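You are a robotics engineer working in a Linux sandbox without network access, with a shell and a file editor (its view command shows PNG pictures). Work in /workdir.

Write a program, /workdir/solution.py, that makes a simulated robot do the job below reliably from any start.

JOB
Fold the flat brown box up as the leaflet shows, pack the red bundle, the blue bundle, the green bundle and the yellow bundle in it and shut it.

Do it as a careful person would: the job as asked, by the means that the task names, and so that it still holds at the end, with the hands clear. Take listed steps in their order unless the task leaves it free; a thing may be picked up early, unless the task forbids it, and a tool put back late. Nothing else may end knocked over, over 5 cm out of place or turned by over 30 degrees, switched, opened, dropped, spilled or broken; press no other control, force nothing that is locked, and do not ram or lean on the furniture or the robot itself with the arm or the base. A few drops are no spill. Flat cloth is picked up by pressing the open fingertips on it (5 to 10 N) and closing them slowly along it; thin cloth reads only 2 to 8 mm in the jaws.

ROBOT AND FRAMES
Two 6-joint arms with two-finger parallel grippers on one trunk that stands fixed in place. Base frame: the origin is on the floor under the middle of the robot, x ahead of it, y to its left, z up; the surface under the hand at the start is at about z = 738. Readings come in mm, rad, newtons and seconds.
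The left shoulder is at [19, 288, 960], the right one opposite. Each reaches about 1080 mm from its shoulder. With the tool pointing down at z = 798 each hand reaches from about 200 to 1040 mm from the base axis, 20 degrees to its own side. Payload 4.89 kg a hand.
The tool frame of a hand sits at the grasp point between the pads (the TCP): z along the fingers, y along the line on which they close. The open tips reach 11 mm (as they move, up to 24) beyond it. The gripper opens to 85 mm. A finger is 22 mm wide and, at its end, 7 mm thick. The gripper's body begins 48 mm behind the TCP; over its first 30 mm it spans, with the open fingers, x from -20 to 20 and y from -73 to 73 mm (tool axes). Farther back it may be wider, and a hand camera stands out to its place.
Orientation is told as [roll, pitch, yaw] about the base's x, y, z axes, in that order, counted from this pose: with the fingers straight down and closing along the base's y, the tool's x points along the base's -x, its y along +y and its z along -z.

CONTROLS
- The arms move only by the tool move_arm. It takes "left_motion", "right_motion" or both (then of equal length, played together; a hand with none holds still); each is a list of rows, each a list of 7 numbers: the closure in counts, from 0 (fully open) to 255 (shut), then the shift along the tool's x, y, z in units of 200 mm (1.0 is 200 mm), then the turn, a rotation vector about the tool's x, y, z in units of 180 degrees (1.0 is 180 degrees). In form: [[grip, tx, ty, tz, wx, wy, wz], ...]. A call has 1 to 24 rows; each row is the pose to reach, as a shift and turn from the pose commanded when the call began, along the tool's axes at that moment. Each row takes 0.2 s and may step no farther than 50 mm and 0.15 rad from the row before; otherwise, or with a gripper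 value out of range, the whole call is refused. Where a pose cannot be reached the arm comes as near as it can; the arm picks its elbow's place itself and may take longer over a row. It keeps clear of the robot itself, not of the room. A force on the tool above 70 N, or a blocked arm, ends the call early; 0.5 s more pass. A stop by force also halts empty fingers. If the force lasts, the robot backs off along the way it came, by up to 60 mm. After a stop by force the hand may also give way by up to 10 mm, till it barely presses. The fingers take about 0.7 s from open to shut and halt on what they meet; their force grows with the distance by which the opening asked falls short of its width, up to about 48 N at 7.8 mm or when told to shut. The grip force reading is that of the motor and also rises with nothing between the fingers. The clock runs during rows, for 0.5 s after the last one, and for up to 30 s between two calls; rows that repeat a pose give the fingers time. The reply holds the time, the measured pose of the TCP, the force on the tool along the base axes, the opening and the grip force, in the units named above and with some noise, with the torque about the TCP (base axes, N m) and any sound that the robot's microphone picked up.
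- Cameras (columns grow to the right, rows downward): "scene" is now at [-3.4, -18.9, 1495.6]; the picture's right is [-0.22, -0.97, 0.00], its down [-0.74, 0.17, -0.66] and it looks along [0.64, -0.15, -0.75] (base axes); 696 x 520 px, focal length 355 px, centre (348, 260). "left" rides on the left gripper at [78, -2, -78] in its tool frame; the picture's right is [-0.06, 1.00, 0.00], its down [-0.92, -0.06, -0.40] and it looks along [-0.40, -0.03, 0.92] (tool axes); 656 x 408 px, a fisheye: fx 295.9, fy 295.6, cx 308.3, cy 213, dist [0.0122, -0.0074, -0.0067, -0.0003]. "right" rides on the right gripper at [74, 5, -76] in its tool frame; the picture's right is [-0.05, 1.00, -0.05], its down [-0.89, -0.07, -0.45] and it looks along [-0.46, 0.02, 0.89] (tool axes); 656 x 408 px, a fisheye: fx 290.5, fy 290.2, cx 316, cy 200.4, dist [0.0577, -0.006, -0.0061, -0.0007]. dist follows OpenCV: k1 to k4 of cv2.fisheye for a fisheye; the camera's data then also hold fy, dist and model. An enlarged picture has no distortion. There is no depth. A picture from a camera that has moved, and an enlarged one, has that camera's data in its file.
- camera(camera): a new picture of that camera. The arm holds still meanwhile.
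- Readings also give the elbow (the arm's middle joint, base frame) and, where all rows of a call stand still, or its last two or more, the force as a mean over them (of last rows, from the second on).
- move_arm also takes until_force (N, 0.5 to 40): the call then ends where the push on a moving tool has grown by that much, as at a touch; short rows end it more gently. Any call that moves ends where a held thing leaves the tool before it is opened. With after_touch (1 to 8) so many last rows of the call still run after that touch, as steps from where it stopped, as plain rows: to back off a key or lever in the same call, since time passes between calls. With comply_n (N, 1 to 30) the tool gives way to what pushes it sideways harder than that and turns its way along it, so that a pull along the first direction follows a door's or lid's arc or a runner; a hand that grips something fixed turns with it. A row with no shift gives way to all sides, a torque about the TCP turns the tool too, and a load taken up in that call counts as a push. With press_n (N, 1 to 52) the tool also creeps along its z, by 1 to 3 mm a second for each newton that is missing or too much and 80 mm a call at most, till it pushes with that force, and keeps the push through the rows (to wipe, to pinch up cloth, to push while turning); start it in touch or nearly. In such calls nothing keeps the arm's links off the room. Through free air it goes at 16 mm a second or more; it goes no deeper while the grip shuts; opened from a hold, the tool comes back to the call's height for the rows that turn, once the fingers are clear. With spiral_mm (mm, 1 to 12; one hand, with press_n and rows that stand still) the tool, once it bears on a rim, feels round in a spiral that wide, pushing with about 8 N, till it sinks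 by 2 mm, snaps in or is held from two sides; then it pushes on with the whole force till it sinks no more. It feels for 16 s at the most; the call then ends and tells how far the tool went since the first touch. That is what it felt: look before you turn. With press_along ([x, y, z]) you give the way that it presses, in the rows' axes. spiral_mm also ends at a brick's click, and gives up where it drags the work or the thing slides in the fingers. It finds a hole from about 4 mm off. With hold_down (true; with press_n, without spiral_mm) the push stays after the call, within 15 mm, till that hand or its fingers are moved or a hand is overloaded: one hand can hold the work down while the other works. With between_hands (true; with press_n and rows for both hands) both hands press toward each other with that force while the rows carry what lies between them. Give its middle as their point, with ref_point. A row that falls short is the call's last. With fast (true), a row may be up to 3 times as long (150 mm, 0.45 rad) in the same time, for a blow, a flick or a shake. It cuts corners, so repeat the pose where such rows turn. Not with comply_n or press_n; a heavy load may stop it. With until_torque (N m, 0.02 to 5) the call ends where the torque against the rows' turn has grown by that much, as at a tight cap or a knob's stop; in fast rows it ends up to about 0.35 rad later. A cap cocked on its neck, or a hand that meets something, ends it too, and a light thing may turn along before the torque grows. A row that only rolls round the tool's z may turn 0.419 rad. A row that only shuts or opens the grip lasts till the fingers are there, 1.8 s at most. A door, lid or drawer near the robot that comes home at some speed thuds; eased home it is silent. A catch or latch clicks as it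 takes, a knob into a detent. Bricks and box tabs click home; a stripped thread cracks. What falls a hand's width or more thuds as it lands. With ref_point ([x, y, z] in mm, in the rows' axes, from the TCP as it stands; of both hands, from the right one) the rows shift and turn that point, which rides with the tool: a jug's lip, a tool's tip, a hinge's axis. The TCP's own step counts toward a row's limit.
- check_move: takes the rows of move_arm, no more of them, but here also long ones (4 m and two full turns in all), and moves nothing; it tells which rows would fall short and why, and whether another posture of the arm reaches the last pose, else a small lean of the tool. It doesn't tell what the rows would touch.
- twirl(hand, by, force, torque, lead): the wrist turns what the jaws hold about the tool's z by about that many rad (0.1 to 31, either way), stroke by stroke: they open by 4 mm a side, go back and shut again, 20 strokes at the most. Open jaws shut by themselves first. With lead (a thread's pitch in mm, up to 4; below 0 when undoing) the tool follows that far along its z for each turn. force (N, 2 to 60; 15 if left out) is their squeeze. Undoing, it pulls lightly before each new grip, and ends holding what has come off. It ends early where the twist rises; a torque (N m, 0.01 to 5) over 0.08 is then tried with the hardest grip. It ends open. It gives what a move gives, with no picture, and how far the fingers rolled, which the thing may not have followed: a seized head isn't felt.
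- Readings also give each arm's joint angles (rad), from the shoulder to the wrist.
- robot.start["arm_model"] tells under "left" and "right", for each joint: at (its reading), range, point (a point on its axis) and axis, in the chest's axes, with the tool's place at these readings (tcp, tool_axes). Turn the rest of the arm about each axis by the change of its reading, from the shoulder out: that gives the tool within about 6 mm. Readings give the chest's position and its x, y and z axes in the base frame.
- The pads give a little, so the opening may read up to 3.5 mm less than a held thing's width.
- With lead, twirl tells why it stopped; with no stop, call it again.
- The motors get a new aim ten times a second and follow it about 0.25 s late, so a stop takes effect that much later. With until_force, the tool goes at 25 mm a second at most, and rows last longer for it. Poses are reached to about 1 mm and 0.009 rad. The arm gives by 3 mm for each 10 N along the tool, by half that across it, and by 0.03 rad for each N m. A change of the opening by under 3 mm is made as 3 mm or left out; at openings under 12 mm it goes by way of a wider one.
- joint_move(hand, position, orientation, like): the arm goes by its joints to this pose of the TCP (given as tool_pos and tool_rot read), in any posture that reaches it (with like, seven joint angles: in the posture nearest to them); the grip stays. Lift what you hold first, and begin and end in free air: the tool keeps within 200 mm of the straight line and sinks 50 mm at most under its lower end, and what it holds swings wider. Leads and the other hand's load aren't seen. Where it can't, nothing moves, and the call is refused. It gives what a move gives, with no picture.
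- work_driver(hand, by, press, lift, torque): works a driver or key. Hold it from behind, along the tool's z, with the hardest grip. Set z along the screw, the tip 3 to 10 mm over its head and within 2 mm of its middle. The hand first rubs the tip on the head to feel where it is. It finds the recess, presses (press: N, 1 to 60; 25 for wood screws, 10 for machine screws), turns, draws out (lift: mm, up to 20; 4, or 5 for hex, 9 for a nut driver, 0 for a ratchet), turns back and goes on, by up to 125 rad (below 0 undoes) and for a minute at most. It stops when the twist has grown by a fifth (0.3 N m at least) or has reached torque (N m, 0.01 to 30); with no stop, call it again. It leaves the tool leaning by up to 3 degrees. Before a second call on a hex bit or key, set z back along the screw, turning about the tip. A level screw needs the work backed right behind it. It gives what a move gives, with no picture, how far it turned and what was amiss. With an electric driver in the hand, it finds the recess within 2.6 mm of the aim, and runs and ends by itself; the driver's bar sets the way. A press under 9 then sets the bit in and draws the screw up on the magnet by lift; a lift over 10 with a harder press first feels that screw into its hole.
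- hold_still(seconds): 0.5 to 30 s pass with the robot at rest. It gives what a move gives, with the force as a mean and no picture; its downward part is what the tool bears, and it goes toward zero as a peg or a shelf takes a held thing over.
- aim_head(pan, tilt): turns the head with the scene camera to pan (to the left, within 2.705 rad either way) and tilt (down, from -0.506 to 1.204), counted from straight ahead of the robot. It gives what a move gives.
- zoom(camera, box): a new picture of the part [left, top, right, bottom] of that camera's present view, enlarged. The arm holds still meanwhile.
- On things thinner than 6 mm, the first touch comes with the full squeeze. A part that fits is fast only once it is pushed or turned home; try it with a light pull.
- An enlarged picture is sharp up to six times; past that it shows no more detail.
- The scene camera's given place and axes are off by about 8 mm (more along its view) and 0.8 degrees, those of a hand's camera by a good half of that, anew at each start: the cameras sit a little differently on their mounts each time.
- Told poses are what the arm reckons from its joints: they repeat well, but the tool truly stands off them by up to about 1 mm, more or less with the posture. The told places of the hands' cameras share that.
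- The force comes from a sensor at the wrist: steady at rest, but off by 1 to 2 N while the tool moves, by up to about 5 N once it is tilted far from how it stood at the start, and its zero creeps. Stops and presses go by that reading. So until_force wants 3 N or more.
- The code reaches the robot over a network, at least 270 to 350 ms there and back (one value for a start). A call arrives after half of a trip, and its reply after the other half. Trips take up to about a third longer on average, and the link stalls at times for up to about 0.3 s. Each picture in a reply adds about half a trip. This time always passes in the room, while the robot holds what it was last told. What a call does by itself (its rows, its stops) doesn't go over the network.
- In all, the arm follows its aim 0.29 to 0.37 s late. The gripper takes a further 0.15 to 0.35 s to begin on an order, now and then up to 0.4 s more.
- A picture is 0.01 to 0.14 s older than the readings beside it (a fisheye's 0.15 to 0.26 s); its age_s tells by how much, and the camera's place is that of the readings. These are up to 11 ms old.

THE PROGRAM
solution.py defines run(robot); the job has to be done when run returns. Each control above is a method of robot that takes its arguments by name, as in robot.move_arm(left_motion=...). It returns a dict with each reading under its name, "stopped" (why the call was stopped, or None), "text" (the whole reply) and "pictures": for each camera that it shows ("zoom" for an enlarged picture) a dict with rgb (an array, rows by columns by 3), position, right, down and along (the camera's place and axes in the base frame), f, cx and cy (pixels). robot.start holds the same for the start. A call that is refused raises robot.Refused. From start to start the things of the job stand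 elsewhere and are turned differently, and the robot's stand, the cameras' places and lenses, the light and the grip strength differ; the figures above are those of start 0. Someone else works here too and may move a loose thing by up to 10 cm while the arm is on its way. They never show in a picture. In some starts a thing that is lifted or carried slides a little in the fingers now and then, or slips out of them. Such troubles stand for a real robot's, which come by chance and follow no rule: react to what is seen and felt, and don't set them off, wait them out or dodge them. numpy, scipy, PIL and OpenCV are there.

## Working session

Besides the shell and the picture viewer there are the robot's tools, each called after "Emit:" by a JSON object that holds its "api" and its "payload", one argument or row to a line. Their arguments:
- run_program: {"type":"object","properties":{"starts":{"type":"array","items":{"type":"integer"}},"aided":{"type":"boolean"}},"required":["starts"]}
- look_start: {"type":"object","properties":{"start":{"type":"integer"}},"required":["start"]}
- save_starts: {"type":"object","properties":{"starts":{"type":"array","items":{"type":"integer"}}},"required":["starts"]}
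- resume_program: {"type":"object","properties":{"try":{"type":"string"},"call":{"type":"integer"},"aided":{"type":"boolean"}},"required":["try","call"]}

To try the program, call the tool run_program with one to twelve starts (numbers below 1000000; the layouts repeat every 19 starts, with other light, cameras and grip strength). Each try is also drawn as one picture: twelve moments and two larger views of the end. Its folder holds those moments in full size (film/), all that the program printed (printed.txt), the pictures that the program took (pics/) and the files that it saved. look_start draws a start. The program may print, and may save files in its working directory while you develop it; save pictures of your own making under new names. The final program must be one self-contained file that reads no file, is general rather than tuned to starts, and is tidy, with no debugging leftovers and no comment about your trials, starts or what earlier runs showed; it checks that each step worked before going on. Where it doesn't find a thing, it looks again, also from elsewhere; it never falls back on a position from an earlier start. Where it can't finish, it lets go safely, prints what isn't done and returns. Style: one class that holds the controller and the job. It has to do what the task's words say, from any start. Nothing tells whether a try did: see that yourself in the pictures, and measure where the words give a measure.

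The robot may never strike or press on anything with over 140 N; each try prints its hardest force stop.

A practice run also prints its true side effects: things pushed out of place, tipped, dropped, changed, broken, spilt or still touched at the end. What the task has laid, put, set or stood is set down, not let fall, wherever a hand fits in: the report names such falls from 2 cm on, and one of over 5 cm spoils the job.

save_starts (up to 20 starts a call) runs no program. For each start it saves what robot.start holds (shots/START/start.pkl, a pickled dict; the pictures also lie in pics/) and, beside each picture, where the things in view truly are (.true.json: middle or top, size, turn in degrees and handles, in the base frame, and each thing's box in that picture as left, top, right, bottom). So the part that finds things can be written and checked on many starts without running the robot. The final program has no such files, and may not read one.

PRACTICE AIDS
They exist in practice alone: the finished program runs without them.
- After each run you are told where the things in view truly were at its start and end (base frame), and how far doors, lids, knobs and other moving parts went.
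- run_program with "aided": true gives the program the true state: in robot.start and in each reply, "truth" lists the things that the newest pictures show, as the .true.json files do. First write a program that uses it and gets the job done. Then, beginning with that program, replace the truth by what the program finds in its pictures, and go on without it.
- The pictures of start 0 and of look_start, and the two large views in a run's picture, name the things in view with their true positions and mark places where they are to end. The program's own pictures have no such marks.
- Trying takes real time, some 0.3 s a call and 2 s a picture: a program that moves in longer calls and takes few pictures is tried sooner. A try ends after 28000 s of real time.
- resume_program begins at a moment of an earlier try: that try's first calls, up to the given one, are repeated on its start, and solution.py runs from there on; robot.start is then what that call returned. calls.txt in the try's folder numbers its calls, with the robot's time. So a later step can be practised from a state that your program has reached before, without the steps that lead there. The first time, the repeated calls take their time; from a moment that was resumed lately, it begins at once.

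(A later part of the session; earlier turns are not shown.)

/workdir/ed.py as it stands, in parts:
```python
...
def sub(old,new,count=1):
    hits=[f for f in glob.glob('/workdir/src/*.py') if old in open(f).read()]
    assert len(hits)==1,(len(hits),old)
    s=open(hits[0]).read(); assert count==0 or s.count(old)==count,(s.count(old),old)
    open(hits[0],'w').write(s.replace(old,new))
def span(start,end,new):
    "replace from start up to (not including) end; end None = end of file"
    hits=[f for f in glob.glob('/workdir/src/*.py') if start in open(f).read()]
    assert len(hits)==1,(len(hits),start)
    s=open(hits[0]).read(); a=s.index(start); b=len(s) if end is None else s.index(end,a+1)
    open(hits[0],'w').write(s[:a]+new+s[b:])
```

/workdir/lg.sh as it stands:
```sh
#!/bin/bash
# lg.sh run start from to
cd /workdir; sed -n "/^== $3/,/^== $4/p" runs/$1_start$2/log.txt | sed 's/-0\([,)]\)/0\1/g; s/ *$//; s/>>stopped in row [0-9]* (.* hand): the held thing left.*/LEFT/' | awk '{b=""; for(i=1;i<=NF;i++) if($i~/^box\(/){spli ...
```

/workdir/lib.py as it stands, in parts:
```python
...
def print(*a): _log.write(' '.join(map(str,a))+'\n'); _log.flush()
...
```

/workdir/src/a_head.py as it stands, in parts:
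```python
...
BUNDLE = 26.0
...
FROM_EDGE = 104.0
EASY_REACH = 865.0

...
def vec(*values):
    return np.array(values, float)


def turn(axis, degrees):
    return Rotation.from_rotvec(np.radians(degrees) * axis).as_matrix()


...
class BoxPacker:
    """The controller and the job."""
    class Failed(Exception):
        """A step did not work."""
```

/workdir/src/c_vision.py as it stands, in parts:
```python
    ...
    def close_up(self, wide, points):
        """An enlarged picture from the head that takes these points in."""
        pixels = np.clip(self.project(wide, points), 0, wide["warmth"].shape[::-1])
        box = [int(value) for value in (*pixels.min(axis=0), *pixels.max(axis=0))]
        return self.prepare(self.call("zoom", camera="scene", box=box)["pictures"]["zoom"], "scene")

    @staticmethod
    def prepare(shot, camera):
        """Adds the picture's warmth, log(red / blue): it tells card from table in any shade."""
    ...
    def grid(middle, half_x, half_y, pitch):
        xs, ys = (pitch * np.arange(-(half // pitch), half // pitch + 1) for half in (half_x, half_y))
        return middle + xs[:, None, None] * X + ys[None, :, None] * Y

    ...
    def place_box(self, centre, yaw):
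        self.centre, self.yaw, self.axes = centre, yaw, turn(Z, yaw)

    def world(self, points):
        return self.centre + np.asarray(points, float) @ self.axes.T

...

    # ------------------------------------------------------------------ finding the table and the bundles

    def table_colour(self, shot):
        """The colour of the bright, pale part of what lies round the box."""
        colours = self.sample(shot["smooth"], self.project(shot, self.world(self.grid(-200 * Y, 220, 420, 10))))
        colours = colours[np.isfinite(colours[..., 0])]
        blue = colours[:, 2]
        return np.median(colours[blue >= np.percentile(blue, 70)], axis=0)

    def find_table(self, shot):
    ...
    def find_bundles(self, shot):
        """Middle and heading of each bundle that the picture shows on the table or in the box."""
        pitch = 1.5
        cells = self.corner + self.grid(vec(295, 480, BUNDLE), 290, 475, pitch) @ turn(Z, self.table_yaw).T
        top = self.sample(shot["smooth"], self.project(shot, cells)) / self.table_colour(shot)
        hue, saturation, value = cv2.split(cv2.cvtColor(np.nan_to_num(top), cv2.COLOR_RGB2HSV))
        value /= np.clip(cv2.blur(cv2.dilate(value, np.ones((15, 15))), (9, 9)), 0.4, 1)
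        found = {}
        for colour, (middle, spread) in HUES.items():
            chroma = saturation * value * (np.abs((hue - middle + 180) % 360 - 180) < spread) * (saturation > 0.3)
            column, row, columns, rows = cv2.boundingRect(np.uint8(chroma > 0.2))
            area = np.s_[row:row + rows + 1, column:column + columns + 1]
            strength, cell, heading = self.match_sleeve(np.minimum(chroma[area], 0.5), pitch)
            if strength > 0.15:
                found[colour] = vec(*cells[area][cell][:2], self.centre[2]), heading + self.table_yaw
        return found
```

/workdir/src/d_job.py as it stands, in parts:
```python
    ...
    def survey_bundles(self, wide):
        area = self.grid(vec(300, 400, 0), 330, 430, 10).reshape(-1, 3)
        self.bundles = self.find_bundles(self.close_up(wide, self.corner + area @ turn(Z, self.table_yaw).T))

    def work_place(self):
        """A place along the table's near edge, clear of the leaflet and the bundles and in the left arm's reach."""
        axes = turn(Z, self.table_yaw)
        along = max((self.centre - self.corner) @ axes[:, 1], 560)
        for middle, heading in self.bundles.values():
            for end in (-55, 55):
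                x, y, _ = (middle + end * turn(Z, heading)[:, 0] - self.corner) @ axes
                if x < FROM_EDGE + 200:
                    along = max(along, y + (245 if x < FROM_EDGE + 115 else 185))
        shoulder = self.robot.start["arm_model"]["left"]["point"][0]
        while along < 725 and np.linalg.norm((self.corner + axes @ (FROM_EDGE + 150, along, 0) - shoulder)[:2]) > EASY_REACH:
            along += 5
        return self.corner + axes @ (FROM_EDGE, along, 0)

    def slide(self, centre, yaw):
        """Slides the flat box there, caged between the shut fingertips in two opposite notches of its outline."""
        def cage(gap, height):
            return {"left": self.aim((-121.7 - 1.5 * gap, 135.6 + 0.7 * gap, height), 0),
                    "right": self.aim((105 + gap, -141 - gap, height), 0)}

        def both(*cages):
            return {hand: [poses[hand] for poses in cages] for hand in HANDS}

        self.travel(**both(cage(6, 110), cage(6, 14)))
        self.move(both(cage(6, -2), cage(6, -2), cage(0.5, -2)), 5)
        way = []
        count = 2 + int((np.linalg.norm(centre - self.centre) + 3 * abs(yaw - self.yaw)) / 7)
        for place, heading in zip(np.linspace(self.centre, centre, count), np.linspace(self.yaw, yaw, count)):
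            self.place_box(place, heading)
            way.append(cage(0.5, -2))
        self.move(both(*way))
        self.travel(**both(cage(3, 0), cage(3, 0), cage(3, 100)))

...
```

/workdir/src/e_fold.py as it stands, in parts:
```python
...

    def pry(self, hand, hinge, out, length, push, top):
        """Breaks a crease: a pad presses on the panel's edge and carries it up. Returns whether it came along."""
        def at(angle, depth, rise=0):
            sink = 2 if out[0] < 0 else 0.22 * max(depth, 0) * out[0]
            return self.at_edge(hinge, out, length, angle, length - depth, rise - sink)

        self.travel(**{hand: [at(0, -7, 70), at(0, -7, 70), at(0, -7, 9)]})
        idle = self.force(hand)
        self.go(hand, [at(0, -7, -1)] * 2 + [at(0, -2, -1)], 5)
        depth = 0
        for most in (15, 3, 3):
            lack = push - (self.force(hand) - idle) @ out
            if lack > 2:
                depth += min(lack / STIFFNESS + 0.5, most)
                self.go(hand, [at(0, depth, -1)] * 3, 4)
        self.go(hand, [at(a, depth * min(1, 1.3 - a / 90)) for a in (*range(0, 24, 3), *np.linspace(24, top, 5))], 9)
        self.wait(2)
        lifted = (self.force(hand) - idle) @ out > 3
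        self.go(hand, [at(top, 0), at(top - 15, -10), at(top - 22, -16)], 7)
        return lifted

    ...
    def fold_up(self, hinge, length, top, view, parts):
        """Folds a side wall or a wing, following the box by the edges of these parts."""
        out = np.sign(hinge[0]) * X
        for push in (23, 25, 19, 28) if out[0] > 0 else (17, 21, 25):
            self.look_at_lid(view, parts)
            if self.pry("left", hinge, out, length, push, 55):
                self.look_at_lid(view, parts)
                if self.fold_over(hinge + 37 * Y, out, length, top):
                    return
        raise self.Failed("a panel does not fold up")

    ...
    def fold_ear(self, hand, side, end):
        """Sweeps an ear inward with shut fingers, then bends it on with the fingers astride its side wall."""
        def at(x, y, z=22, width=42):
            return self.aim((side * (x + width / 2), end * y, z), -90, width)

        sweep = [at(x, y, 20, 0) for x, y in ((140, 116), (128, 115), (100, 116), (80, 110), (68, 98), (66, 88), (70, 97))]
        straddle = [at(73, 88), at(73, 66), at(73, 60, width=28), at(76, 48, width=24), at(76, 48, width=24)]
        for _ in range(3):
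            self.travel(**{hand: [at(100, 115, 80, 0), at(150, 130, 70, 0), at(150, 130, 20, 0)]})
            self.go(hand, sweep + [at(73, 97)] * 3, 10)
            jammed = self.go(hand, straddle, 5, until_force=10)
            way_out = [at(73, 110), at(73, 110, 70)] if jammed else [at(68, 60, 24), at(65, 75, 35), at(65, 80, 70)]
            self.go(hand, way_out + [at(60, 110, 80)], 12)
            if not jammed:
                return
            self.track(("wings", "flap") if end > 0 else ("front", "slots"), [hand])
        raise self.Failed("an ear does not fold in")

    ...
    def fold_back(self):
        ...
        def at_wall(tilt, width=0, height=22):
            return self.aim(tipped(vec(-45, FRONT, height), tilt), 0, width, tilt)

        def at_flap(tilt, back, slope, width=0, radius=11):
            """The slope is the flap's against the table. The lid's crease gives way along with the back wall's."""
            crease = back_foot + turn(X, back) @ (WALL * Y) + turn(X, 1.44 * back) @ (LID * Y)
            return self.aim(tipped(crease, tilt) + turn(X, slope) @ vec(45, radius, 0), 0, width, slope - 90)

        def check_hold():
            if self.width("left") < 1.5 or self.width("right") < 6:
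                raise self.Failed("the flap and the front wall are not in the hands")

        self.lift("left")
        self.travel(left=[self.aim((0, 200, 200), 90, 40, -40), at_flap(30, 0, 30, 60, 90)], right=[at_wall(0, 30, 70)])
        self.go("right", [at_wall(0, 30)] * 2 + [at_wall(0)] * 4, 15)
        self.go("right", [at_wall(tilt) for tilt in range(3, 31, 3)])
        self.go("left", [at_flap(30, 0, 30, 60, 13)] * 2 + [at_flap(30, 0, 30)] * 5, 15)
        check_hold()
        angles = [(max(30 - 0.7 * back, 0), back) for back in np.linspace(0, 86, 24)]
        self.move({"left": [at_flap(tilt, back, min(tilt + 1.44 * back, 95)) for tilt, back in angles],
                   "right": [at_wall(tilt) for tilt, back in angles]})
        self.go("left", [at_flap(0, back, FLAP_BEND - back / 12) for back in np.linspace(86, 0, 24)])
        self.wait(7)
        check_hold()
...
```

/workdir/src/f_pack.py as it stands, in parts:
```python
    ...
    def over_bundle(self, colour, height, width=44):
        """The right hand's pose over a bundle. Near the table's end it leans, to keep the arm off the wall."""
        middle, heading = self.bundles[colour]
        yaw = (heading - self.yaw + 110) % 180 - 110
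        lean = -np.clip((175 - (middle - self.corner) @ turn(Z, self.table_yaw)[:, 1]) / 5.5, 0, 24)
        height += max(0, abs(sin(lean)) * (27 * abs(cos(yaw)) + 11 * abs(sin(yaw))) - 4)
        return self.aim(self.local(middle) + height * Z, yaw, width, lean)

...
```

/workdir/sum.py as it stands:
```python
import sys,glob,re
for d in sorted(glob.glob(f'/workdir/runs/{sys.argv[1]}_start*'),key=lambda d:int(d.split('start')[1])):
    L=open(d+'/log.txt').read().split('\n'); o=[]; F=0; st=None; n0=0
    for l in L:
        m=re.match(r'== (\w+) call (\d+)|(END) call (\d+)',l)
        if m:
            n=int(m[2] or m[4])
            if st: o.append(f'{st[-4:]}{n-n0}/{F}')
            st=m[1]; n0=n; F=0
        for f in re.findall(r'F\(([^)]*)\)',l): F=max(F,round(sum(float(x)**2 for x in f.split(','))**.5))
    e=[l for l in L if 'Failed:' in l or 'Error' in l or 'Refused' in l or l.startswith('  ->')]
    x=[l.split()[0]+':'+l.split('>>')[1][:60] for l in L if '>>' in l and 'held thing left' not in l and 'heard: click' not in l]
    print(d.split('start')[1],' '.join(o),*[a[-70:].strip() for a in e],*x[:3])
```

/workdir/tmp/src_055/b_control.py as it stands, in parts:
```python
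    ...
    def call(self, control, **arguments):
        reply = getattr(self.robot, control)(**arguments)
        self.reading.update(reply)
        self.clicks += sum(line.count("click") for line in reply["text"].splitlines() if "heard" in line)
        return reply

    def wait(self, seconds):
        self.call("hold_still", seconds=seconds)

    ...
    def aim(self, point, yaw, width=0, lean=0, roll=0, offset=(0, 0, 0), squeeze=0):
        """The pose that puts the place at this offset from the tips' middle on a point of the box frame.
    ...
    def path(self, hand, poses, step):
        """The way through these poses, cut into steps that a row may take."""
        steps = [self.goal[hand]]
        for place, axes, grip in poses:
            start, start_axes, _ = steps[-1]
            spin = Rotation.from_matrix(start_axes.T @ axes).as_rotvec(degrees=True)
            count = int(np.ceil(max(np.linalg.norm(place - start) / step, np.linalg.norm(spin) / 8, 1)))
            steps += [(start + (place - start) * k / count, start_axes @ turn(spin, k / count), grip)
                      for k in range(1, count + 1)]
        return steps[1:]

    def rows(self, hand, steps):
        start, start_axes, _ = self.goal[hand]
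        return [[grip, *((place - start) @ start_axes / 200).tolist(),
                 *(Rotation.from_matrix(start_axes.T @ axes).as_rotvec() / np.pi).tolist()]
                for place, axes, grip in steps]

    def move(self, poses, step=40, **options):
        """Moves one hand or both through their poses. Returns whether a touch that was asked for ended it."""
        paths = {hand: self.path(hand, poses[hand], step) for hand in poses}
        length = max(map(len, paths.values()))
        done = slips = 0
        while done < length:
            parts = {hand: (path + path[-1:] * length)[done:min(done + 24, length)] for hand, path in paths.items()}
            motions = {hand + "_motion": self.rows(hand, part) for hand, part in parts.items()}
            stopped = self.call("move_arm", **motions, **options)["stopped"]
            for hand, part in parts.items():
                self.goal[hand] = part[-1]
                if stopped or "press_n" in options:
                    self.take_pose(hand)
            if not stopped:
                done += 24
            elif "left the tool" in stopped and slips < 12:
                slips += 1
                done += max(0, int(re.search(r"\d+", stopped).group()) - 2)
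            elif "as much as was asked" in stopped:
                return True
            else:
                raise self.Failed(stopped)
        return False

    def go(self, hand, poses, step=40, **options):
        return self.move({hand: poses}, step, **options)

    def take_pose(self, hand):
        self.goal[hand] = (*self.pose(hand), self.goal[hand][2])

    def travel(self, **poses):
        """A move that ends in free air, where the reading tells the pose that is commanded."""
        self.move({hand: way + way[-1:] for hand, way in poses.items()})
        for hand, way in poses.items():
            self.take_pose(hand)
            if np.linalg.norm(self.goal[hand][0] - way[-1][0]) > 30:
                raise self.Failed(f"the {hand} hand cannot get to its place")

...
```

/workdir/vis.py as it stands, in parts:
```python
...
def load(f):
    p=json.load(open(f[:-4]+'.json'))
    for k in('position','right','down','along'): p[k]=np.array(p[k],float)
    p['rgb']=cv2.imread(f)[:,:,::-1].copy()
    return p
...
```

```bash
cd /workdir && cat dev.py; cat off.py; cat tmp/bt.py; cat tmp/ed.py ed.py 2>/dev/null; python3 sum.py 060
```

```text
import json, pickle, traceback
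np.set_printoptions(precision=1, suppress=True, linewidth=200)
_log = open('log.txt', 'w')
def log(*a): _log.write(' '.join(map(str, a)) + '\n'); _log.flush()
def fmt(v, d=0): return '(' + ','.join(f'{x:.{d}f}' for x in v) + ')'
SHORT = {'right side':'fs','left side':'ns','right front ear':'ffe','left front ear':'nfe','right back ear':'fbe','left back ear':'nbe','front wall':'fw','wall top':'top','inner wall':'iw','back wall':'bw','lid':'lid','lid flap':'flap','right lid wing':'fwing','left lid wing':'nwing'}
class Dev(BoxPacker):
    def __init__(s, robot):
        s.n = 0; s.T = {}; s.ang = {}; s.fresh = set(); s.shots = []; s.tf = None
        super().__init__(robot); s.note(robot.start)
    def note(s, r):
        s.fresh = set(); o = ''
        for t in r.get('truth') or []:
            n = t['name'].replace('flat brown box ', ''); old = s.T.get(n); s.T[n] = t; s.fresh.add(n)
            if n in SHORT and abs(t['now'] - s.ang.get(SHORT[n], 0)) >= 2: s.ang[SHORT[n]] = round(t['now']); o += f' {SHORT[n]}={t["now"]:.0f}'
            if ('bundle' in n or n == 'leaflet') and old and np.linalg.norm(np.subtract(old['centre'], t['centre'])) > 2: o += f' {n.split()[0]}{fmt(s.local(vec(*t["centre"])))}'
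        s.tf = s.true_frame()
        return o
    def true_frame(s):
        if 'flat brown box' not in s.fresh: return None
        M = {'right side': (96.5, 0), 'left side': (-96.5, 0), 'front wall': (0, -81.5), 'back wall': (0, 81.5)}
        A = [(0, 0)]; B = [s.T['flat brown box']['centre'][:2]]
        for n, m in M.items():
            if n in s.fresh: A.append(m); B.append(s.T[n]['pivot'][:2])
        if 'lid' in s.fresh and abs(s.ang.get('bw', 0)) < 3 and abs(s.ang.get('lid', 0)) < 3:
            A += [(0, 124.6), (0, 201)]; B += [s.T['lid']['pivot'][:2], s.T['lid']['centre'][:2]]
        if len(A) < 3: return vec(*B[0], s.T['flat brown box']['foot_top_z'][0]), s.T['flat brown box']['yaw']
        A = np.array(A) @ [1, 1j]; B = np.array(B) @ [1, 1j]
        e = np.vdot(A - A.mean(), B - B.mean()); e /= abs(e); c = B.mean() - e * A.mean()
        return vec(c.real, c.imag, s.T['flat brown box']['foot_top_z'][0]), np.degrees(np.angle(e))
    def err(s):
        return f' box{fmt(s.local(s.tf[0]),1)}{s.tf[1]-s.yaw:+.1f}' + (f't{s.T["flat brown box"]["tilt"]}' if s.T['flat brown box']['tilt'] else '') if s.tf else ''
    def call(s, control, **k):
        s.n += 1; r = super().call(control, **k); o = s.note(r)
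        if control in ('move_arm', 'hold_still'):
            if control == 'move_arm': s.hs = [h for h in HANDS if h + '_motion' in k]
            x = [l for l in r['text'].split('\n') if not l.startswith(('time_s', 'left_', 'right_', 'chest', 'head', 'left joints allow', 'right joints allow', 'stopped in', 'stops so far'))]
            st = r['stopped'] or ''
            log(f' {s.n}', *[f'{h[0]}{fmt(s.tips(h))}F{fmt(s.force(h))}w{s.width(h):.0f}' for h in s.hs], o + s.err(), 'touch' if 'as much' in st else ('>>' + st[:90] if st else ''), '>>' + ' / '.join(x)[:200] if x else '')
        return r
    def prepare(s, shot, camera):
        s.shots.append(dict(n=s.n, shot=shot, camera=camera, state=s.state(), true=s.tf, ang=dict(s.ang), T={n: t for n, t in s.T.items() if 'bundle' in n}))
        return super().prepare(shot, camera)
    def fit_box(s, shots, parts, *a, **k):
        n = super().fit_box(shots, parts, *a, **k); log('  fit', [p['camera'][0] for p in shots], n, s.err()); return n
    def search_box(s, *a, **k):
        q = super().search_box(*a, **k); log(f'  search {q:.2f}', s.err()); return q
    def find_bundles(s, shot):
        f = super().find_bundles(shot)
        log('  bundles', *[c[0] + (fmt((m - s.T[c + ' bundle']['centre'])[:2] @ turn(Z, h)[:2, :2]) + f'{(h - s.T[c + " bundle"]["yaw"]) % 180 - 90:+.0f}' if c + ' bundle' in s.T else fmt(s.local(m)[:2])) for c, (m, h) in f.items()])
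        return f
    def state(s):
        return pickle.dumps({k: getattr(s, k) for k in ('goal', 'mounts', 'centre', 'yaw', 'axes', 'corner', 'table_yaw', 'bundles', 'clicks', 'n', 'ang')})
    def snap(s, name, p=(0, 0, 40), half=170):
        if not hasattr(s, 'wide'): s.wide = s.picture('scene')
        z = s.close_up(s.wide, s.world(vec(*p) + half * np.array([X * .8, -X * .8, Y, -Y]))); cv2.imwrite(f's_{s.n:03d}{name}.png', z['rgb'][:, :, ::-1])
    def stage(s, name, *a):
        log('==', name, *a, 'call', s.n, 't', s.reading['time_s']); open(f'state_{s.n}.pkl', 'wb').write(s.state())
        r = getattr(s, name)(*a)
        if r is not None: log('  ->', r)
def run(robot):
    s = Dev(robot)
    try:
        for st in STATES:
            d = pickle.loads(bytes.fromhex(st))
            if all(np.linalg.norm(d['goal'][h][0] - s.pose(h)[0]) < 15 for h in HANDS): s.__dict__.update(d); log('resumed'); break
        main(s)
    except Exception: log('EXC', traceback.format_exc()[-500:])
    log('END call', s.n, 't', s.reading['time_s'], s.ang); open(f'state_{s.n}.pkl', 'wb').write(s.state())
    pickle.dump(s.shots, open('shots.pkl', 'wb'))
import sys,glob,pickle,time
exec(''.join(open(f).read() for f in sorted(glob.glob('/workdir/src/*.py'))))
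np.set_printoptions(precision=1,suppress=True,linewidth=200)
def restore(e):
    s=BoxPacker.__new__(BoxPacker); s.__dict__.update(pickle.loads(e['state'])); return s
def shots(run): return pickle.load(open(f'/workdir/runs/{run}/shots.pkl','rb'))
def prep(e): return BoxPacker.prepare(e['shot'],e['camera'])
def draw(s,sh,parts,k=0.7,tag=''):
    im=cv2.resize(np.asarray(sh['rgb'])[:,:,::-1],None,fx=k,fy=k,interpolation=cv2.INTER_AREA)
    if parts:
        P,px,ac=s.find_edges(sh,parts,7); e=s.project(sh,s.world(P)); r=np.sum((px-e)*ac,1)
        for a,b in zip(px,r): cv2.circle(im,tuple(((a+.5)*k).astype(int)),1,(0,0,255) if abs(b)>3 else (255,0,0),-1)
    cv2.putText(im,str(tag),(5,18),0,.6,(0,0,255),2)
    return im
def sheet(I,cols=4,out='/workdir/tmp/m.png'):
    h=max(i.shape[0] for i in I);w=max(i.shape[1] for i in I)
    I=[cv2.copyMakeBorder(i,0,h-i.shape[0],0,w-i.shape[1],0) for i in I]; I+=[I[0]*0]*(-len(I)%cols)
    cv2.imwrite(out,np.vstack([np.hstack(I[k:k+cols]) for k in range(0,len(I),cols)]))
from off import *
from multiprocessing import Pool
def one(d):
    out=[]
    S=shots(d[5:]); L=open(d+'/log.txt').read(); m=re.search(r'== pack call (\d+)',L); n0=int(m[1]) if m else 1e9
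    for i,e in enumerate(S):
        if not ((e['camera']=='scene' and i==1) or (e['camera']=='right' and e['n']>n0)): continue
        s=restore(e); sh=prep(e)
        if s.corner is None: continue
        s.Q={}; f=s.find_bundles(sh); eye=s.eye(sh)[0]
        for c in HUES:
            t=e['T'].get(c+' bundle')
            if not t: continue
            p=vec(*t['centre']); tip=s.goal['right'][0]
            kind='scene' if e['camera']=='scene' else 'held' if p[2]-s.centre[2]>30 else ('box' if np.linalg.norm(s.local(tip)[:2])<20 else 'far') if np.linalg.norm(s.local(p)[:2])<90 else 'over' if np.linalg.norm((p-tip)[:2])<45 else 'far'
            if c in f:
                m,h=f[c]; out.append((kind,d[5:],e['n'],c,*np.round((m-p)[:2]@turn(Z,h)[:2,:2],1),round((h-t["yaw"])%180-90),round(100*s.Q[c])))
            else: out.append((kind,d[5:],e['n'],c,None,None,None))
    return out
R=sum(Pool(8).map(one,[d for d in glob.glob('runs/0[5-9]*_start*') if int(d[5:8])>=54 and d[5:8] not in('056','057','058') and glob.glob(d+'/shots.pkl')]),[])
for kind,lim in (('scene',30),('over',5),('box',5),('far',25)):
    r=[x for x in R if x[0]==kind]; ok=np.array([x[4:] for x in r if x[4] is not None],float)
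    print(kind,len(r),'missed',len(r)-len(ok),'p90',np.percentile(abs(ok),90,axis=0),[x[1:4] for x in r if x[4] is None and kind!='far'][:8],'BAD',[(x[1][-2:],x[2],x[3][0],*map(int,x[4:])) for x in r if x[4] is not None and (kind!='far' or x[7]>7) and (np.hypot(x[4],x[5])>lim or abs(x[6])>lim*1.6)][:14])
    good=[x[7] for x in r if x[4] is not None and np.hypot(x[4],x[5])<=lim*1.3 and abs(x[6])<25]; bad=[x[7] for x in r if x[4] is not None and not(np.hypot(x[4],x[5])<=lim*1.3 and abs(x[6])<25)]
    print('   good',sorted(good)[:12],'bad',sorted(bad)[::-1][:25])
import glob
def sub(old,new,count=1):
    hits=[f for f in glob.glob('/workdir/src/*.py') if old in open(f).read()]
    assert len(hits)==1,(len(hits),old)
    s=open(hits[0]).read(); assert count==0 or s.count(old)==count,(s.count(old),old)
    open(hits[0],'w').write(s.replace(old,new))
def span(start,end,new):
    "replace from start up to (not including) end; end None = end of file"
    hits=[f for f in glob.glob('/workdir/src/*.py') if start in open(f).read()]
    assert len(hits)==1,(len(hits),start)
    s=open(hits[0]).read(); a=s.index(start); b=len(s) if end is None else s.index(end,a+1)
    open(hits[0],'w').write(s[:a]+new+s[b:])
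49 eady27/7 ides36/52 ears32/50 ront43/20 back11/3 ings37/51 _lid15/26 pack27/1 <run_path>.BoxPacker.Failed: the red bundle is not to be seen
51 eady27/8 ides34/52 ears32/51 ront34/22 back10/6 ings36/54 _lid5/9 raise Refused(got["refused"]) Refused: row 1 steps farther than a row can; nothing moved
53 eady28/16 ides34/52 ears32/53 ront35/23 back10/5 ings37/50 _lid5/10 raise Refused(got["refused"]) Refused: row 1 steps farther than a row can; nothing moved
55 eady27/8 ides34/53 ears32/51 ront38/25 back10/6 ings37/53 _lid14/25 pack68/2 shut15/17
56 eady27/9 ides38/51 ears32/51 ront39/22 back11/5 ings38/52 _lid14/26 pack81/1 shut15/19
57 eady27/4 ides35/52 ears32/51 ront38/25 back11/3 ings22/53 <run_path>.BoxPacker.Failed: the left hand cannot get to its place 161:left hand out of reach, approached as far as the arm can: ro
61 eady28/7 ides35/52 ears32/54 ront37/22 back10/3 ings36/53 _lid14/28 pack66/2 shut15/22
64 eady27/8 ides37/50 ears32/52 ront34/19 back11/5 ings35/51 <run_path>.BoxPacker.Failed: a panel does not fold up 149:left hand out of reach, approached as far as the arm can: ro 150:left hand out of reach, approached as far as the arm can: ro 159:left hand out of reach, approached as far as the arm can: ro
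```

```bash
cd /workdir && ./lg.sh 060 57 fold_ears fold_front 170; ./lg.sh 060 57 fold_back END 220; echo; ./lg.sh 060 55 fold_back fold_wings 200
```

```text
== fold_ears call 62 t 155.2
63 l(-50,215,125)F(0,0,0)w0 
fit ['l'] [105] box(-0.2,-0.2,-0.3)+0.1
65 l(-149,130,19)F(0,0,0)w0 
66 l(-94,97,22)F(0,0,0)w42 nbe=79 
67 l(-88,48,22)F(0,0,0)w24 nbe=154 
68 l(-82,110,80)F(0,0,0)w42 nbe=81 ns=80 
69 l(149,130,20)F(0,0,1)w0 
70 l(95,98,22)F(0,1,1)w42 fbe=79 fs=83 
71 l(88,48,22)F(0,1,1)w24 fbe=154 fs=87 
72 l(82,110,80)F(0,0,0)w42 fbe=81 fs=78 
73 r(-2,-3,75)F(0,0,0)w40  LEFT
74 r(-1,-6,99)F(1,0,1)w40 
75 l(3,106,129)F(0,0,1)w42 r(0,-169,119)F(1,0,0)w0 
76 l(1,100,130)F(0,0,2)w42 r(0,-169,119)F(1,1,-1)w0 
77 l(0,25,110)F(0,0,2)w42 
78 l(0,25,15)F(0,0,2)w42 
79 l(0,25,11)F(0,0,3)w40  touch
80 l(1,25,10)F(-4,1,51)w42 
fit ['l', 'r'] [53, 98] box(-0.5,0.3,-0.3)+0.2
83 r(-151,-130,20)F(1,0,0)w0 
84 r(-94,-98,23)F(1,0,0)w42 nfe=78 ns=87 
85 r(-88,-49,22)F(1,0,0)w24 nfe=153 
86 r(-81,-111,80)F(1,1,0)w42 nfe=80 ns=80 
87 r(-89,-50,70)F(1,0,0)w42 ns=89 
88 r(-79,-110,79)F(1,1,0)w42 
89 r(151,-132,20)F(1,1,0)w0 
90 r(94,-97,23)F(0,0,0)w42 ffe=79 fs=85 
91 r(87,-48,22)F(1,-1,-1)w24 ffe=154 fs=87 
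92 r(81,-110,81)F(1,0,0)w42 ffe=81 fs=78 
93 r(89,-49,71)F(1,1,0)w42 fs=87 
94 r(79,-110,81)F(1,1,0)w42 
== fold_front call 94 t 246.9
== fold_back call 132 t 343.2
133 l(0,24,77)F(0,0,2)w40 box(0.6,1.3,-0.3)-0.1 LEFT
134 l(0,26,100)F(0,0,1)w40 
135 l(46,306,227)F(0,0,2)w60 r(-44,-78,69)F(0,1,0)w30 
136 r(-45,-78,21)F(0,0,1)w10 iw=94 
137 r(-46,-89,21)F(1,1,1)w10 box(-0.6,-16.1,1.7)-0.1t30
138 l(45,237,187)F(0,0,2)w3 box(-0.2,-16.7,1.7)+0.1t30
139 l(45,-2,182)F(0,3,0)w3 r(-46,-78,22)F(1,-1,1)w10 flap=-29 lid=44 box(0.2,0.1,0.7)-0.1t1
140 l(45,276,12)F(0,2,1)w3 flap=102 lid=0 
141 l(45,276,12)F(2,2,1)w3 
142 l(45,306,98)F(0,-1,1)w30 flap=59 lid=8 
143 r(-46,-77,131)F(1,0,0)w40 
== fold_wings call 143 t 387.7
144 l(120,280,129)F(0,0,0)w0 r(-1,0,140)F(1,0,1)w40 
145 r(-1,168,110)F(0,0,2)w40 bw=4 
146 r(1,169,49)F(0,0,2)w40 
147 r(1,169,9)F(0,0,3)w40 lid=4 box(-0.0,1.3,2.7)+0.0t8 touch
148 r(1,168,9)F(-6,-5,52)w42 box(-0.0,1.3,2.7)+0.0t8
149 l(50,215,125)F(0,0,0)w0 box(-0.0,1.3,2.7)+0.0t8
fit ['l'] [58] box(0.1,0.3,2.7)+0.0t8
151 l(-110,184,10)F(0,0,0)w48 box(0.1,0.3,2.7)+0.0t8
152 l(-105,182,0)F(0,0,0)w48 box(0.1,0.3,2.7)+0.0t8
153 l(-101,182,0)F(-19,-1,3)w50 box(0.1,0.3,2.7)+0.0t8
154 l(-102,182,2)F(-3,2,-2)w48 nwing=4 box(0.1,0.3,2.7)+0.0t8 LEFT
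155 l(-89,183,28)F(-11,-3,5)w49 nwing=52 box(0.4,0.2,2.7)+0.1t8
156 l(-89,183,28)F(-10,-3,5)w49 box(0.4,0.2,2.7)+0.1t8
157 l(-111,183,30)F(1,0,0)w48 nwing=27 box(0.4,0.2,2.7)+0.1t8
158 l(50,216,127)F(0,0,0)w0 box(0.4,0.2,2.7)+0.1t8
fit ['l'] [60] box(0.0,0.2,2.7)+0.1t8
160 l(-110,219,87)F(1,0,0)w48 box(0.0,0.2,2.7)+0.1t8
161 l(-110,219,39)F(0,0,0)w48 box(0.0,0.2,2.7)+0.1t8 >>left hand out of reach, approached as far as the arm can: row 4 (row 4: the arm would meet the robot's body; short by 18.0 mm and 0.0 rad)
162 l(-42,219,43)F(0,0,0)w48 box(0.0,0.2,2.7)+0.1t8
163 l(-42,219,43)F(0,0,0)w48 box(0.0,0.2,2.7)+0.1t8
164 l(-84,219,60)F(1,0,0)w48 box(0.0,0.2,2.7)+0.1t8
165 l(50,215,158)F(0,0,0)w0 box(0.0,0.2,2.7)+0.1t8
EXC id(view, parts)
~~~~~~~~~~~~~~~~^^^^^^^^^^^^^
File "solution.py", line 524, in look_at_lid
self.travel(left=[self.shifted("left", max(85 - self.tips("left")[2], 0) * Z), self.aim((x, 215, 125), -90)])
~~~~~~~~~~~^^^^^^^^^^^^^^^^^^^^^^^^^^^^^^^^^^^^^^^^^^^^^^^^^^^^^^^^^^^^^^^^^^^^^^^^^^^^^^^^^^^^^^^^^^^^^^^^^^
File "solution.py", line 180, in travel
raise self.Failed(f"the {hand} hand cannot get to its place")
<run_path>.BoxPacker.Failed: the left hand cannot get to its place

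END call 165 t 446.4 {'fs': 90, 'fbe': 81, 'ffe': 90, 'ns': 90, 'nbe': 81, 'nfe': 91, 'iw': 94, 'top': 86, 'fw': 90, 'flap': 59, 'lid': 4, 'bw': 4, 'nwing': 27}

== fold_back call 131 t 355.3
132 l(0,24,80)F(0,0,-1)w39 
133 l(46,307,225)F(0,-1,-1)w60 r(-46,-78,69)F(0,0,0)w30 
134 r(-44,-78,22)F(0,0,0)w10 
135 r(-45,-89,22)F(0,0,0)w10 box(0.5,-15.2,0.6)-0.0t29
136 l(45,238,187)F(1,-1,-1)w3 box(0.6,-15.6,0.6)-0.0t30
137 l(44,-1,184)F(5,2,2)w3 r(-45,-79,22)F(-6,-2,0)w10 flap=-28 lid=36 box(-0.1,-0.4,-0.4)-0.2
138 l(45,276,14)F(1,0,2)w3 flap=101 lid=0 box(0.8,0.7,-0.4)-0.1
139 l(45,276,13)F(1,0,2)w3 
140 l(45,307,100)F(0,0,0)w30 flap=59 lid=8 
141 r(-45,-78,130)F(-1,0,0)w40 
== fold_wings call 141 t 399.9
```

```bash
cd /workdir && for d in runs/05[4-9]_start* runs/060_start*; do sed -n "1,/^== pack/p" $d/log.txt | grep -oE "^ [0-9]+ |(red|blue|green|yellow|leaflet)\([-0-9,]*\)" | tr '\n' ' ' | grep -oE "[0-9]+  ((red|blue|green|yellow|leaflet)\([-0-9,]*\) )+" | tr '\n' ';' | sed "s|^|$d |;s|$|\n|"; done | cut -c1-250; grep -c "search" runs/05[459]_start*/log.txt runs/060_start*/log.txt | awk -F: '$2>2' | tr '\n' ' '; echo; grep -h "search" runs/05[459]_start*/log.txt runs/060_start*/log.txt | awk '{print $2}' | sort | head -8 | tr '\n' ' '; ./lg.sh 060 56 pack shut 150 | head -70
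```

```text
runs/054_start46 8  red(-5,-278,24) ;
runs/055_start41 106  yellow(23,-246,30) ;108  yellow(22,-257,14) ;
runs/059_start54 24  blue(208,-294,13) ;
runs/054_start38/log.txt:7 runs/054_start39/log.txt:3 runs/054_start41/log.txt:7 runs/054_start42/log.txt:7 runs/054_start43/log.txt:7 runs/054_start44/log.txt:4 runs/054_start45/log.txt:7 runs/054_start46/log.txt:3 runs/055_start39/log.txt:4 runs/059_start53/log.txt:4 
0.47 0.47 0.47 0.48 0.51 0.53 0.57 0.57 == pack call 199 t 538.6
200 r(0,-1,110)F(-1,0,1)w85 box(-5.5,-5.6,-0.6)-2.7
fit ['r'] [72] box(-3.2,1.2,-0.6)-0.2
202 r(54,-393,121)F(0,0,0)w44 
bundles r(0,-1)-0 g(-1,0)-0 y(-1,0)-2
204 r(37,-388,60)F(1,0,0)w44 
bundles r(0,-1)-0 g(-1,1)-0
206 r(38,-389,50)F(1,0,1)w44 
207 r(38,-389,6)F(0,0,0)w44 
208 r(37,-390,6)F(1,0,0)w28 
209 r(38,-389,43)F(1,0,-1)w28 red(38,-388,49) 
210 r(53,-120,75)F(1,-1,0)w28 red(53,-119,80) 
fit ['r'] [43] box(-1.2,0.8,-0.6)-0.1
212 r(55,4,66)F(0,0,0)w28 red(55,6,70) 
213 r(55,5,11)F(0,0,1)w28 red(55,6,15)  touch
214 r(64,4,12)F(0,1,0)w28 red(64,5,16) 
215 r(64,4,12)F(0,1,0)w34 box(0.6,0.4,-0.6)+0.2
216 r(0,0,110)F(0,0,0)w85 
fit ['r'] [75] box(-2.2,0.9,-0.6)+0.1
bundles r(0,-2)+2
218 r(189,-217,120)F(0,0,0)w44 
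bundles r(5,1)-1 b(-1,0)+1 g(1,1)-0 y(0,-1)+4
220 r(170,-216,61)F(1,0,1)w44 
bundles b(1,0)+1 g(1,0)-0 y(0,-1)+1
222 r(173,-214,50)F(0,-1,0)w44 
223 r(173,-215,6)F(0,0,0)w44 
224 r(173,-215,6)F(0,0,0)w28 
225 r(173,-215,43)F(0,0,-1)w28 blue(172,-215,49) 
226 r(11,-120,73)F(0,-1,0)w28 blue(10,-119,79) 
fit ['r'] [47] box(-2.0,0.5,-0.6)-0.0
228 r(10,4,66)F(0,0,0)w28 blue(11,5,72) 
229 r(11,4,9)F(1,0,1)w28 blue(12,5,15)  touch
230 r(20,4,10)F(0,0,0)w28 blue(20,5,16) 
231 r(20,4,11)F(0,0,0)w34 
232 r(0,0,110)F(0,0,0)w85 
fit ['r'] [74] box(-2.1,1.2,-0.6)+0.1
bundles r(0,-1)+1 b(-1,-1)+2
234 r(220,-329,122)F(1,0,0)w44 
bundles g(-1,-1)-0 y(-1,-2)+1
236 r(205,-325,60)F(1,0,0)w44 
bundles g(-1,-2)-3 y(-2,-1)+1
238 r(205,-325,50)F(0,-1,1)w44 
239 r(204,-324,6)F(0,-1,1)w44 
240 r(204,-325,7)F(0,0,0)w28 
241 r(204,-324,44)F(1,-1,0)w28 green(204,-324,49) 
242 r(63,-229,43)F(1,-1,0)w17 green(148,-286,12)  LEFT
243 r(-33,-120,74)F(0,-1,0)w20 
fit ['r'] [65] box(-2.3,0.5,-0.6)+0.0
245 r(-32,4,66)F(0,0,1)w20 
246 r(-32,4,66)F(0,0,1)w27 
247 r(0,0,111)F(0,0,0)w85 
fit ['r'] [75] box(-1.8,0.8,-0.6)+0.1
bundles r(0,-1)+1 b(-1,-1)+2 g(-3,1)-1
249 r(149,-289,119)F(0,0,0)w44 
bundles g(0,0)-1 y(-2,-1)+1
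251 r(149,-286,60)F(0,0,1)w44 
bundles g(-1,0)-1 y(-2,-1)+1
253 r(149,-288,50)F(0,0,1)w44 
254 r(148,-288,6)F(0,0,1)w44 
255 r(149,-288,7)F(0,0,0)w28 
256 r(149,-288,43)F(1,0,-1)w28 green(149,-286,49) 
257 r(-33,-120,75)F(0,0,0)w28 green(-33,-118,81) 
fit ['r'] [47] box(-3.8,0.3,-0.6)+0.2
259 r(-31,4,66)F(0,0,0)w28 green(-31,6,72) 
260 r(-31,5,9)F(-1,0,1)w28 green(-31,6,15)  touch
261 r(-13,4,10)F(0,0,0)w28 blue(28,5,15) green(-13,6,16) 
262 r(-12,4,11)F(0,0,1)w34 blue(34,5,15) 
263 r(0,0,110)F(0,1,0)w85 
fit ['r'] [76] box(-1.7,0.8,-0.6)+0.1
bundles r(0,-1)+1 b(-2,-1)+1 g(-1,-1)-1
```

```bash
cd /workdir && cp -r src tmp/src_060 && cat > tmp/e.py <<'EOF'
from ed import *
# 1 ears
sub('''            jammed = self.go(hand, straddle, 5, until_force=10)
''','''            jammed = self.go(hand, straddle, 5, until_force=10)
            self.wait(7 if end > 0 else 2)
''')
# 2 move
span('        length = max(map(len, paths.values()))','    def go(self','''        slips = 0
        while any(paths.values()):
            length = min(24, max(map(len, paths.values())))
            parts = {hand: (path + (path[-1:] or [self.goal[hand]]) * length)[:length] for hand, path in paths.items()}
            motions = {hand + "_motion": self.rows(hand, part) for hand, part in parts.items()}
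            stopped = self.call("move_arm", **motions, **options)["stopped"]
            for hand, part in parts.items():
                self.goal[hand] = part[-1]
                if stopped or "press_n" in options:
                    self.take_pose(hand)
            if not stopped:
                paths = {hand: path[length:] for hand, path in paths.items()}
            elif "left the tool" in stopped and slips < 12:
                slips += 1
                done = max(0, int(re.search(r"\\d+", stopped).group()) - 2)
                paths = {hand: self.path(hand, parts[hand][done:] + path[length:], 45) for hand, path in paths.items()}
            elif "as much as was asked" in stopped:
                return True
            else:
                raise self.Failed(stopped)
        return False

''')
sub("np.linalg.norm(spin) / 8, 1)))","np.linalg.norm(spin) / 8, 1) - 1e-6))")
# table frame helpers
sub('''    # ------------------------------------------------------------------ finding the table and the bundles
''','''    # ------------------------------------------------------------------ finding the table and the bundles

    def on_table(self, point):
        """How far a point lies from the table's near edge and from its right end."""
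        return ((point - self.corner) @ turn(Z, self.table_yaw))[:2]

    def from_corner(self, points):
        return self.corner + np.asarray(points, float) @ turn(Z, self.table_yaw).T
''')
sub("cells = self.corner + self.grid(vec(295, 480, BUNDLE), 290, 475, pitch) @ turn(Z, self.table_yaw).T","cells = self.from_corner(self.grid(vec(295, 480, BUNDLE), 290, 475, pitch))")
sub("self.close_up(wide, self.corner + area @ turn(Z, self.table_yaw).T)","self.close_up(wide, self.from_corner(area))")
span('''        axes = turn(Z, self.table_yaw)
        along''','    def slide(','''        along = max(self.on_table(self.centre)[1], 560)
        for middle, heading in self.bundles.values():
            for end in (-55, 55):
                x, y = self.on_table(middle + end * turn(Z, heading)[:, 0])
                if x < FROM_EDGE + 200:
                    along = max(along, y + (245 if x < FROM_EDGE + 115 else 185))
        while along < 725 and self.left_reach(self.from_corner((FROM_EDGE + 150, along, 0))) > EASY_REACH[1]:
            along += 5
        return self.from_corner((FROM_EDGE, along, 0))

''')
sub("EASY_REACH = 865.0","EASY_REACH = 335.0, 865.0")
sub('''    @staticmethod
    def closure(''','''    def left_reach(self, point):
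        return np.linalg.norm((point - self.robot.start["arm_model"]["left"]["point"][0])[:2])

    @staticmethod
    def closure(''')
sub("(175 - (middle - self.corner) @ turn(Z, self.table_yaw)[:, 1]) / 5.5","(175 - self.on_table(middle)[1]) / 5.5")
# 3 overhang
sub('''    def pry(self''','''    def overhangs(self, point):
        return self.on_table(self.world(point))[0] < -12

    def pry(self''')
sub("sink = 2 if out[0] < 0 else","sink = 2 if self.overhangs(hinge + length * out) else")
sub("for push in (23, 25, 19, 28) if out[0] > 0 else (17, 21, 25):","for push in (17, 21, 25) if self.overhangs(hinge + length * out) else (23, 25, 19, 28):")
span('''        self.travel(left=[self.aim((0, 200, 200), 90, 40, -40), at_flap''','''        self.go("right", [at_wall(tilt) for''','''        self.travel(left=[self.aim((0, 200, 200), 90, 40, -40)], right=[at_wall(0, 30, 70)])
        self.go("right", [at_wall(0, 30)] * 2 + [at_wall(0)] * 4, 15)
        if self.left_reach(self.world((-110, 220, 0))) < EASY_REACH[0]:
            self.place_box(self.world((55, -40, 0)), self.yaw)
            self.go("right", [at_wall(0)], 8)
        self.travel(left=[at_flap(30, 0, 30, 60, 90)])
''')
EOF
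./py tmp/e.py && cat > tmp/x.py <<'EOF'
from off import *
import os
for d in sorted(glob.glob('runs/059_start*')+glob.glob('runs/060_start*')):
    st=sorted(glob.glob(d+'/state_*.pkl'),key=lambda f:int(f.split('_')[-1][:-4]))
    if len(st)<2: continue
    s=BoxPacker.__new__(BoxPacker); s.__dict__.update(pickle.load(open(st[1],'rb')))
    n=int(d.split('start')[1]); sh=vec(60,420,0)
    r=lambda p: round(np.linalg.norm((s.world(p)-sh)[:2]))
    print(n,n%19,s.centre,round(s.yaw),'wing',r((-110,220,0)),'->',r((-55,180,0)),'ear',r((-150,130,0)),'far',r((150,-130,0)))
print(pickle.load(open('shots/0/start.pkl','rb'))['arm_model']['left']['point'][0])
EOF
./py tmp/x.py
```

```text
47 9 [507.4 165.9 748.3] 12 wing 301 -> 368 ear 316 far 713
48 10 [501.6  34.1 750.3] -7 wing 391 -> 455 ear 390 far 784
49 11 [ 607.9 -251.3  746.2] -18 wing 668 -> 734 ear 671 far 1063
50 12 [594.1 -46.6 741.9] -5 wing 505 -> 571 ear 512 far 907
51 13 [533.3  21.2 738.8] 0 wing 404 -> 472 ear 420 far 817
52 14 [495.4 101.2 730.4] -1 wing 345 -> 409 ear 343 far 737
53 15 [554.1 -20.2 734.2] 0 wing 442 -> 510 ear 463 far 860
54 16 [470.3  89.9 748.9] 4 wing 310 -> 377 ear 328 far 725
49 11 [ 550.3 -147.9  746.1] -5 wing 525 -> 593 ear 552 far 949
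51 13 [535.9  18.9 738.5] -1 wing 410 -> 477 ear 424 far 821
53 15 [552.  -30.1 734.1] 0 wing 446 -> 514 ear 468 far 865
55 17 [558.6 170.9 744.4] 8 wing 362 -> 427 ear 361 far 755
56 18 [531.8  55.1 737.6] 3 wing 382 -> 449 ear 398 far 795
57 0 [458.6 109.3 738.3] 3 wing 293 -> 360 ear 307 far 704
61 4 [ 567.1 -104.7  745.9] -7 wing 517 -> 584 ear 531 far 928
64 7 [443.1 119.5 747.4] 2 wing 278 -> 344 ear 288 far 685
[60.0, 420.0, 0.0]
```

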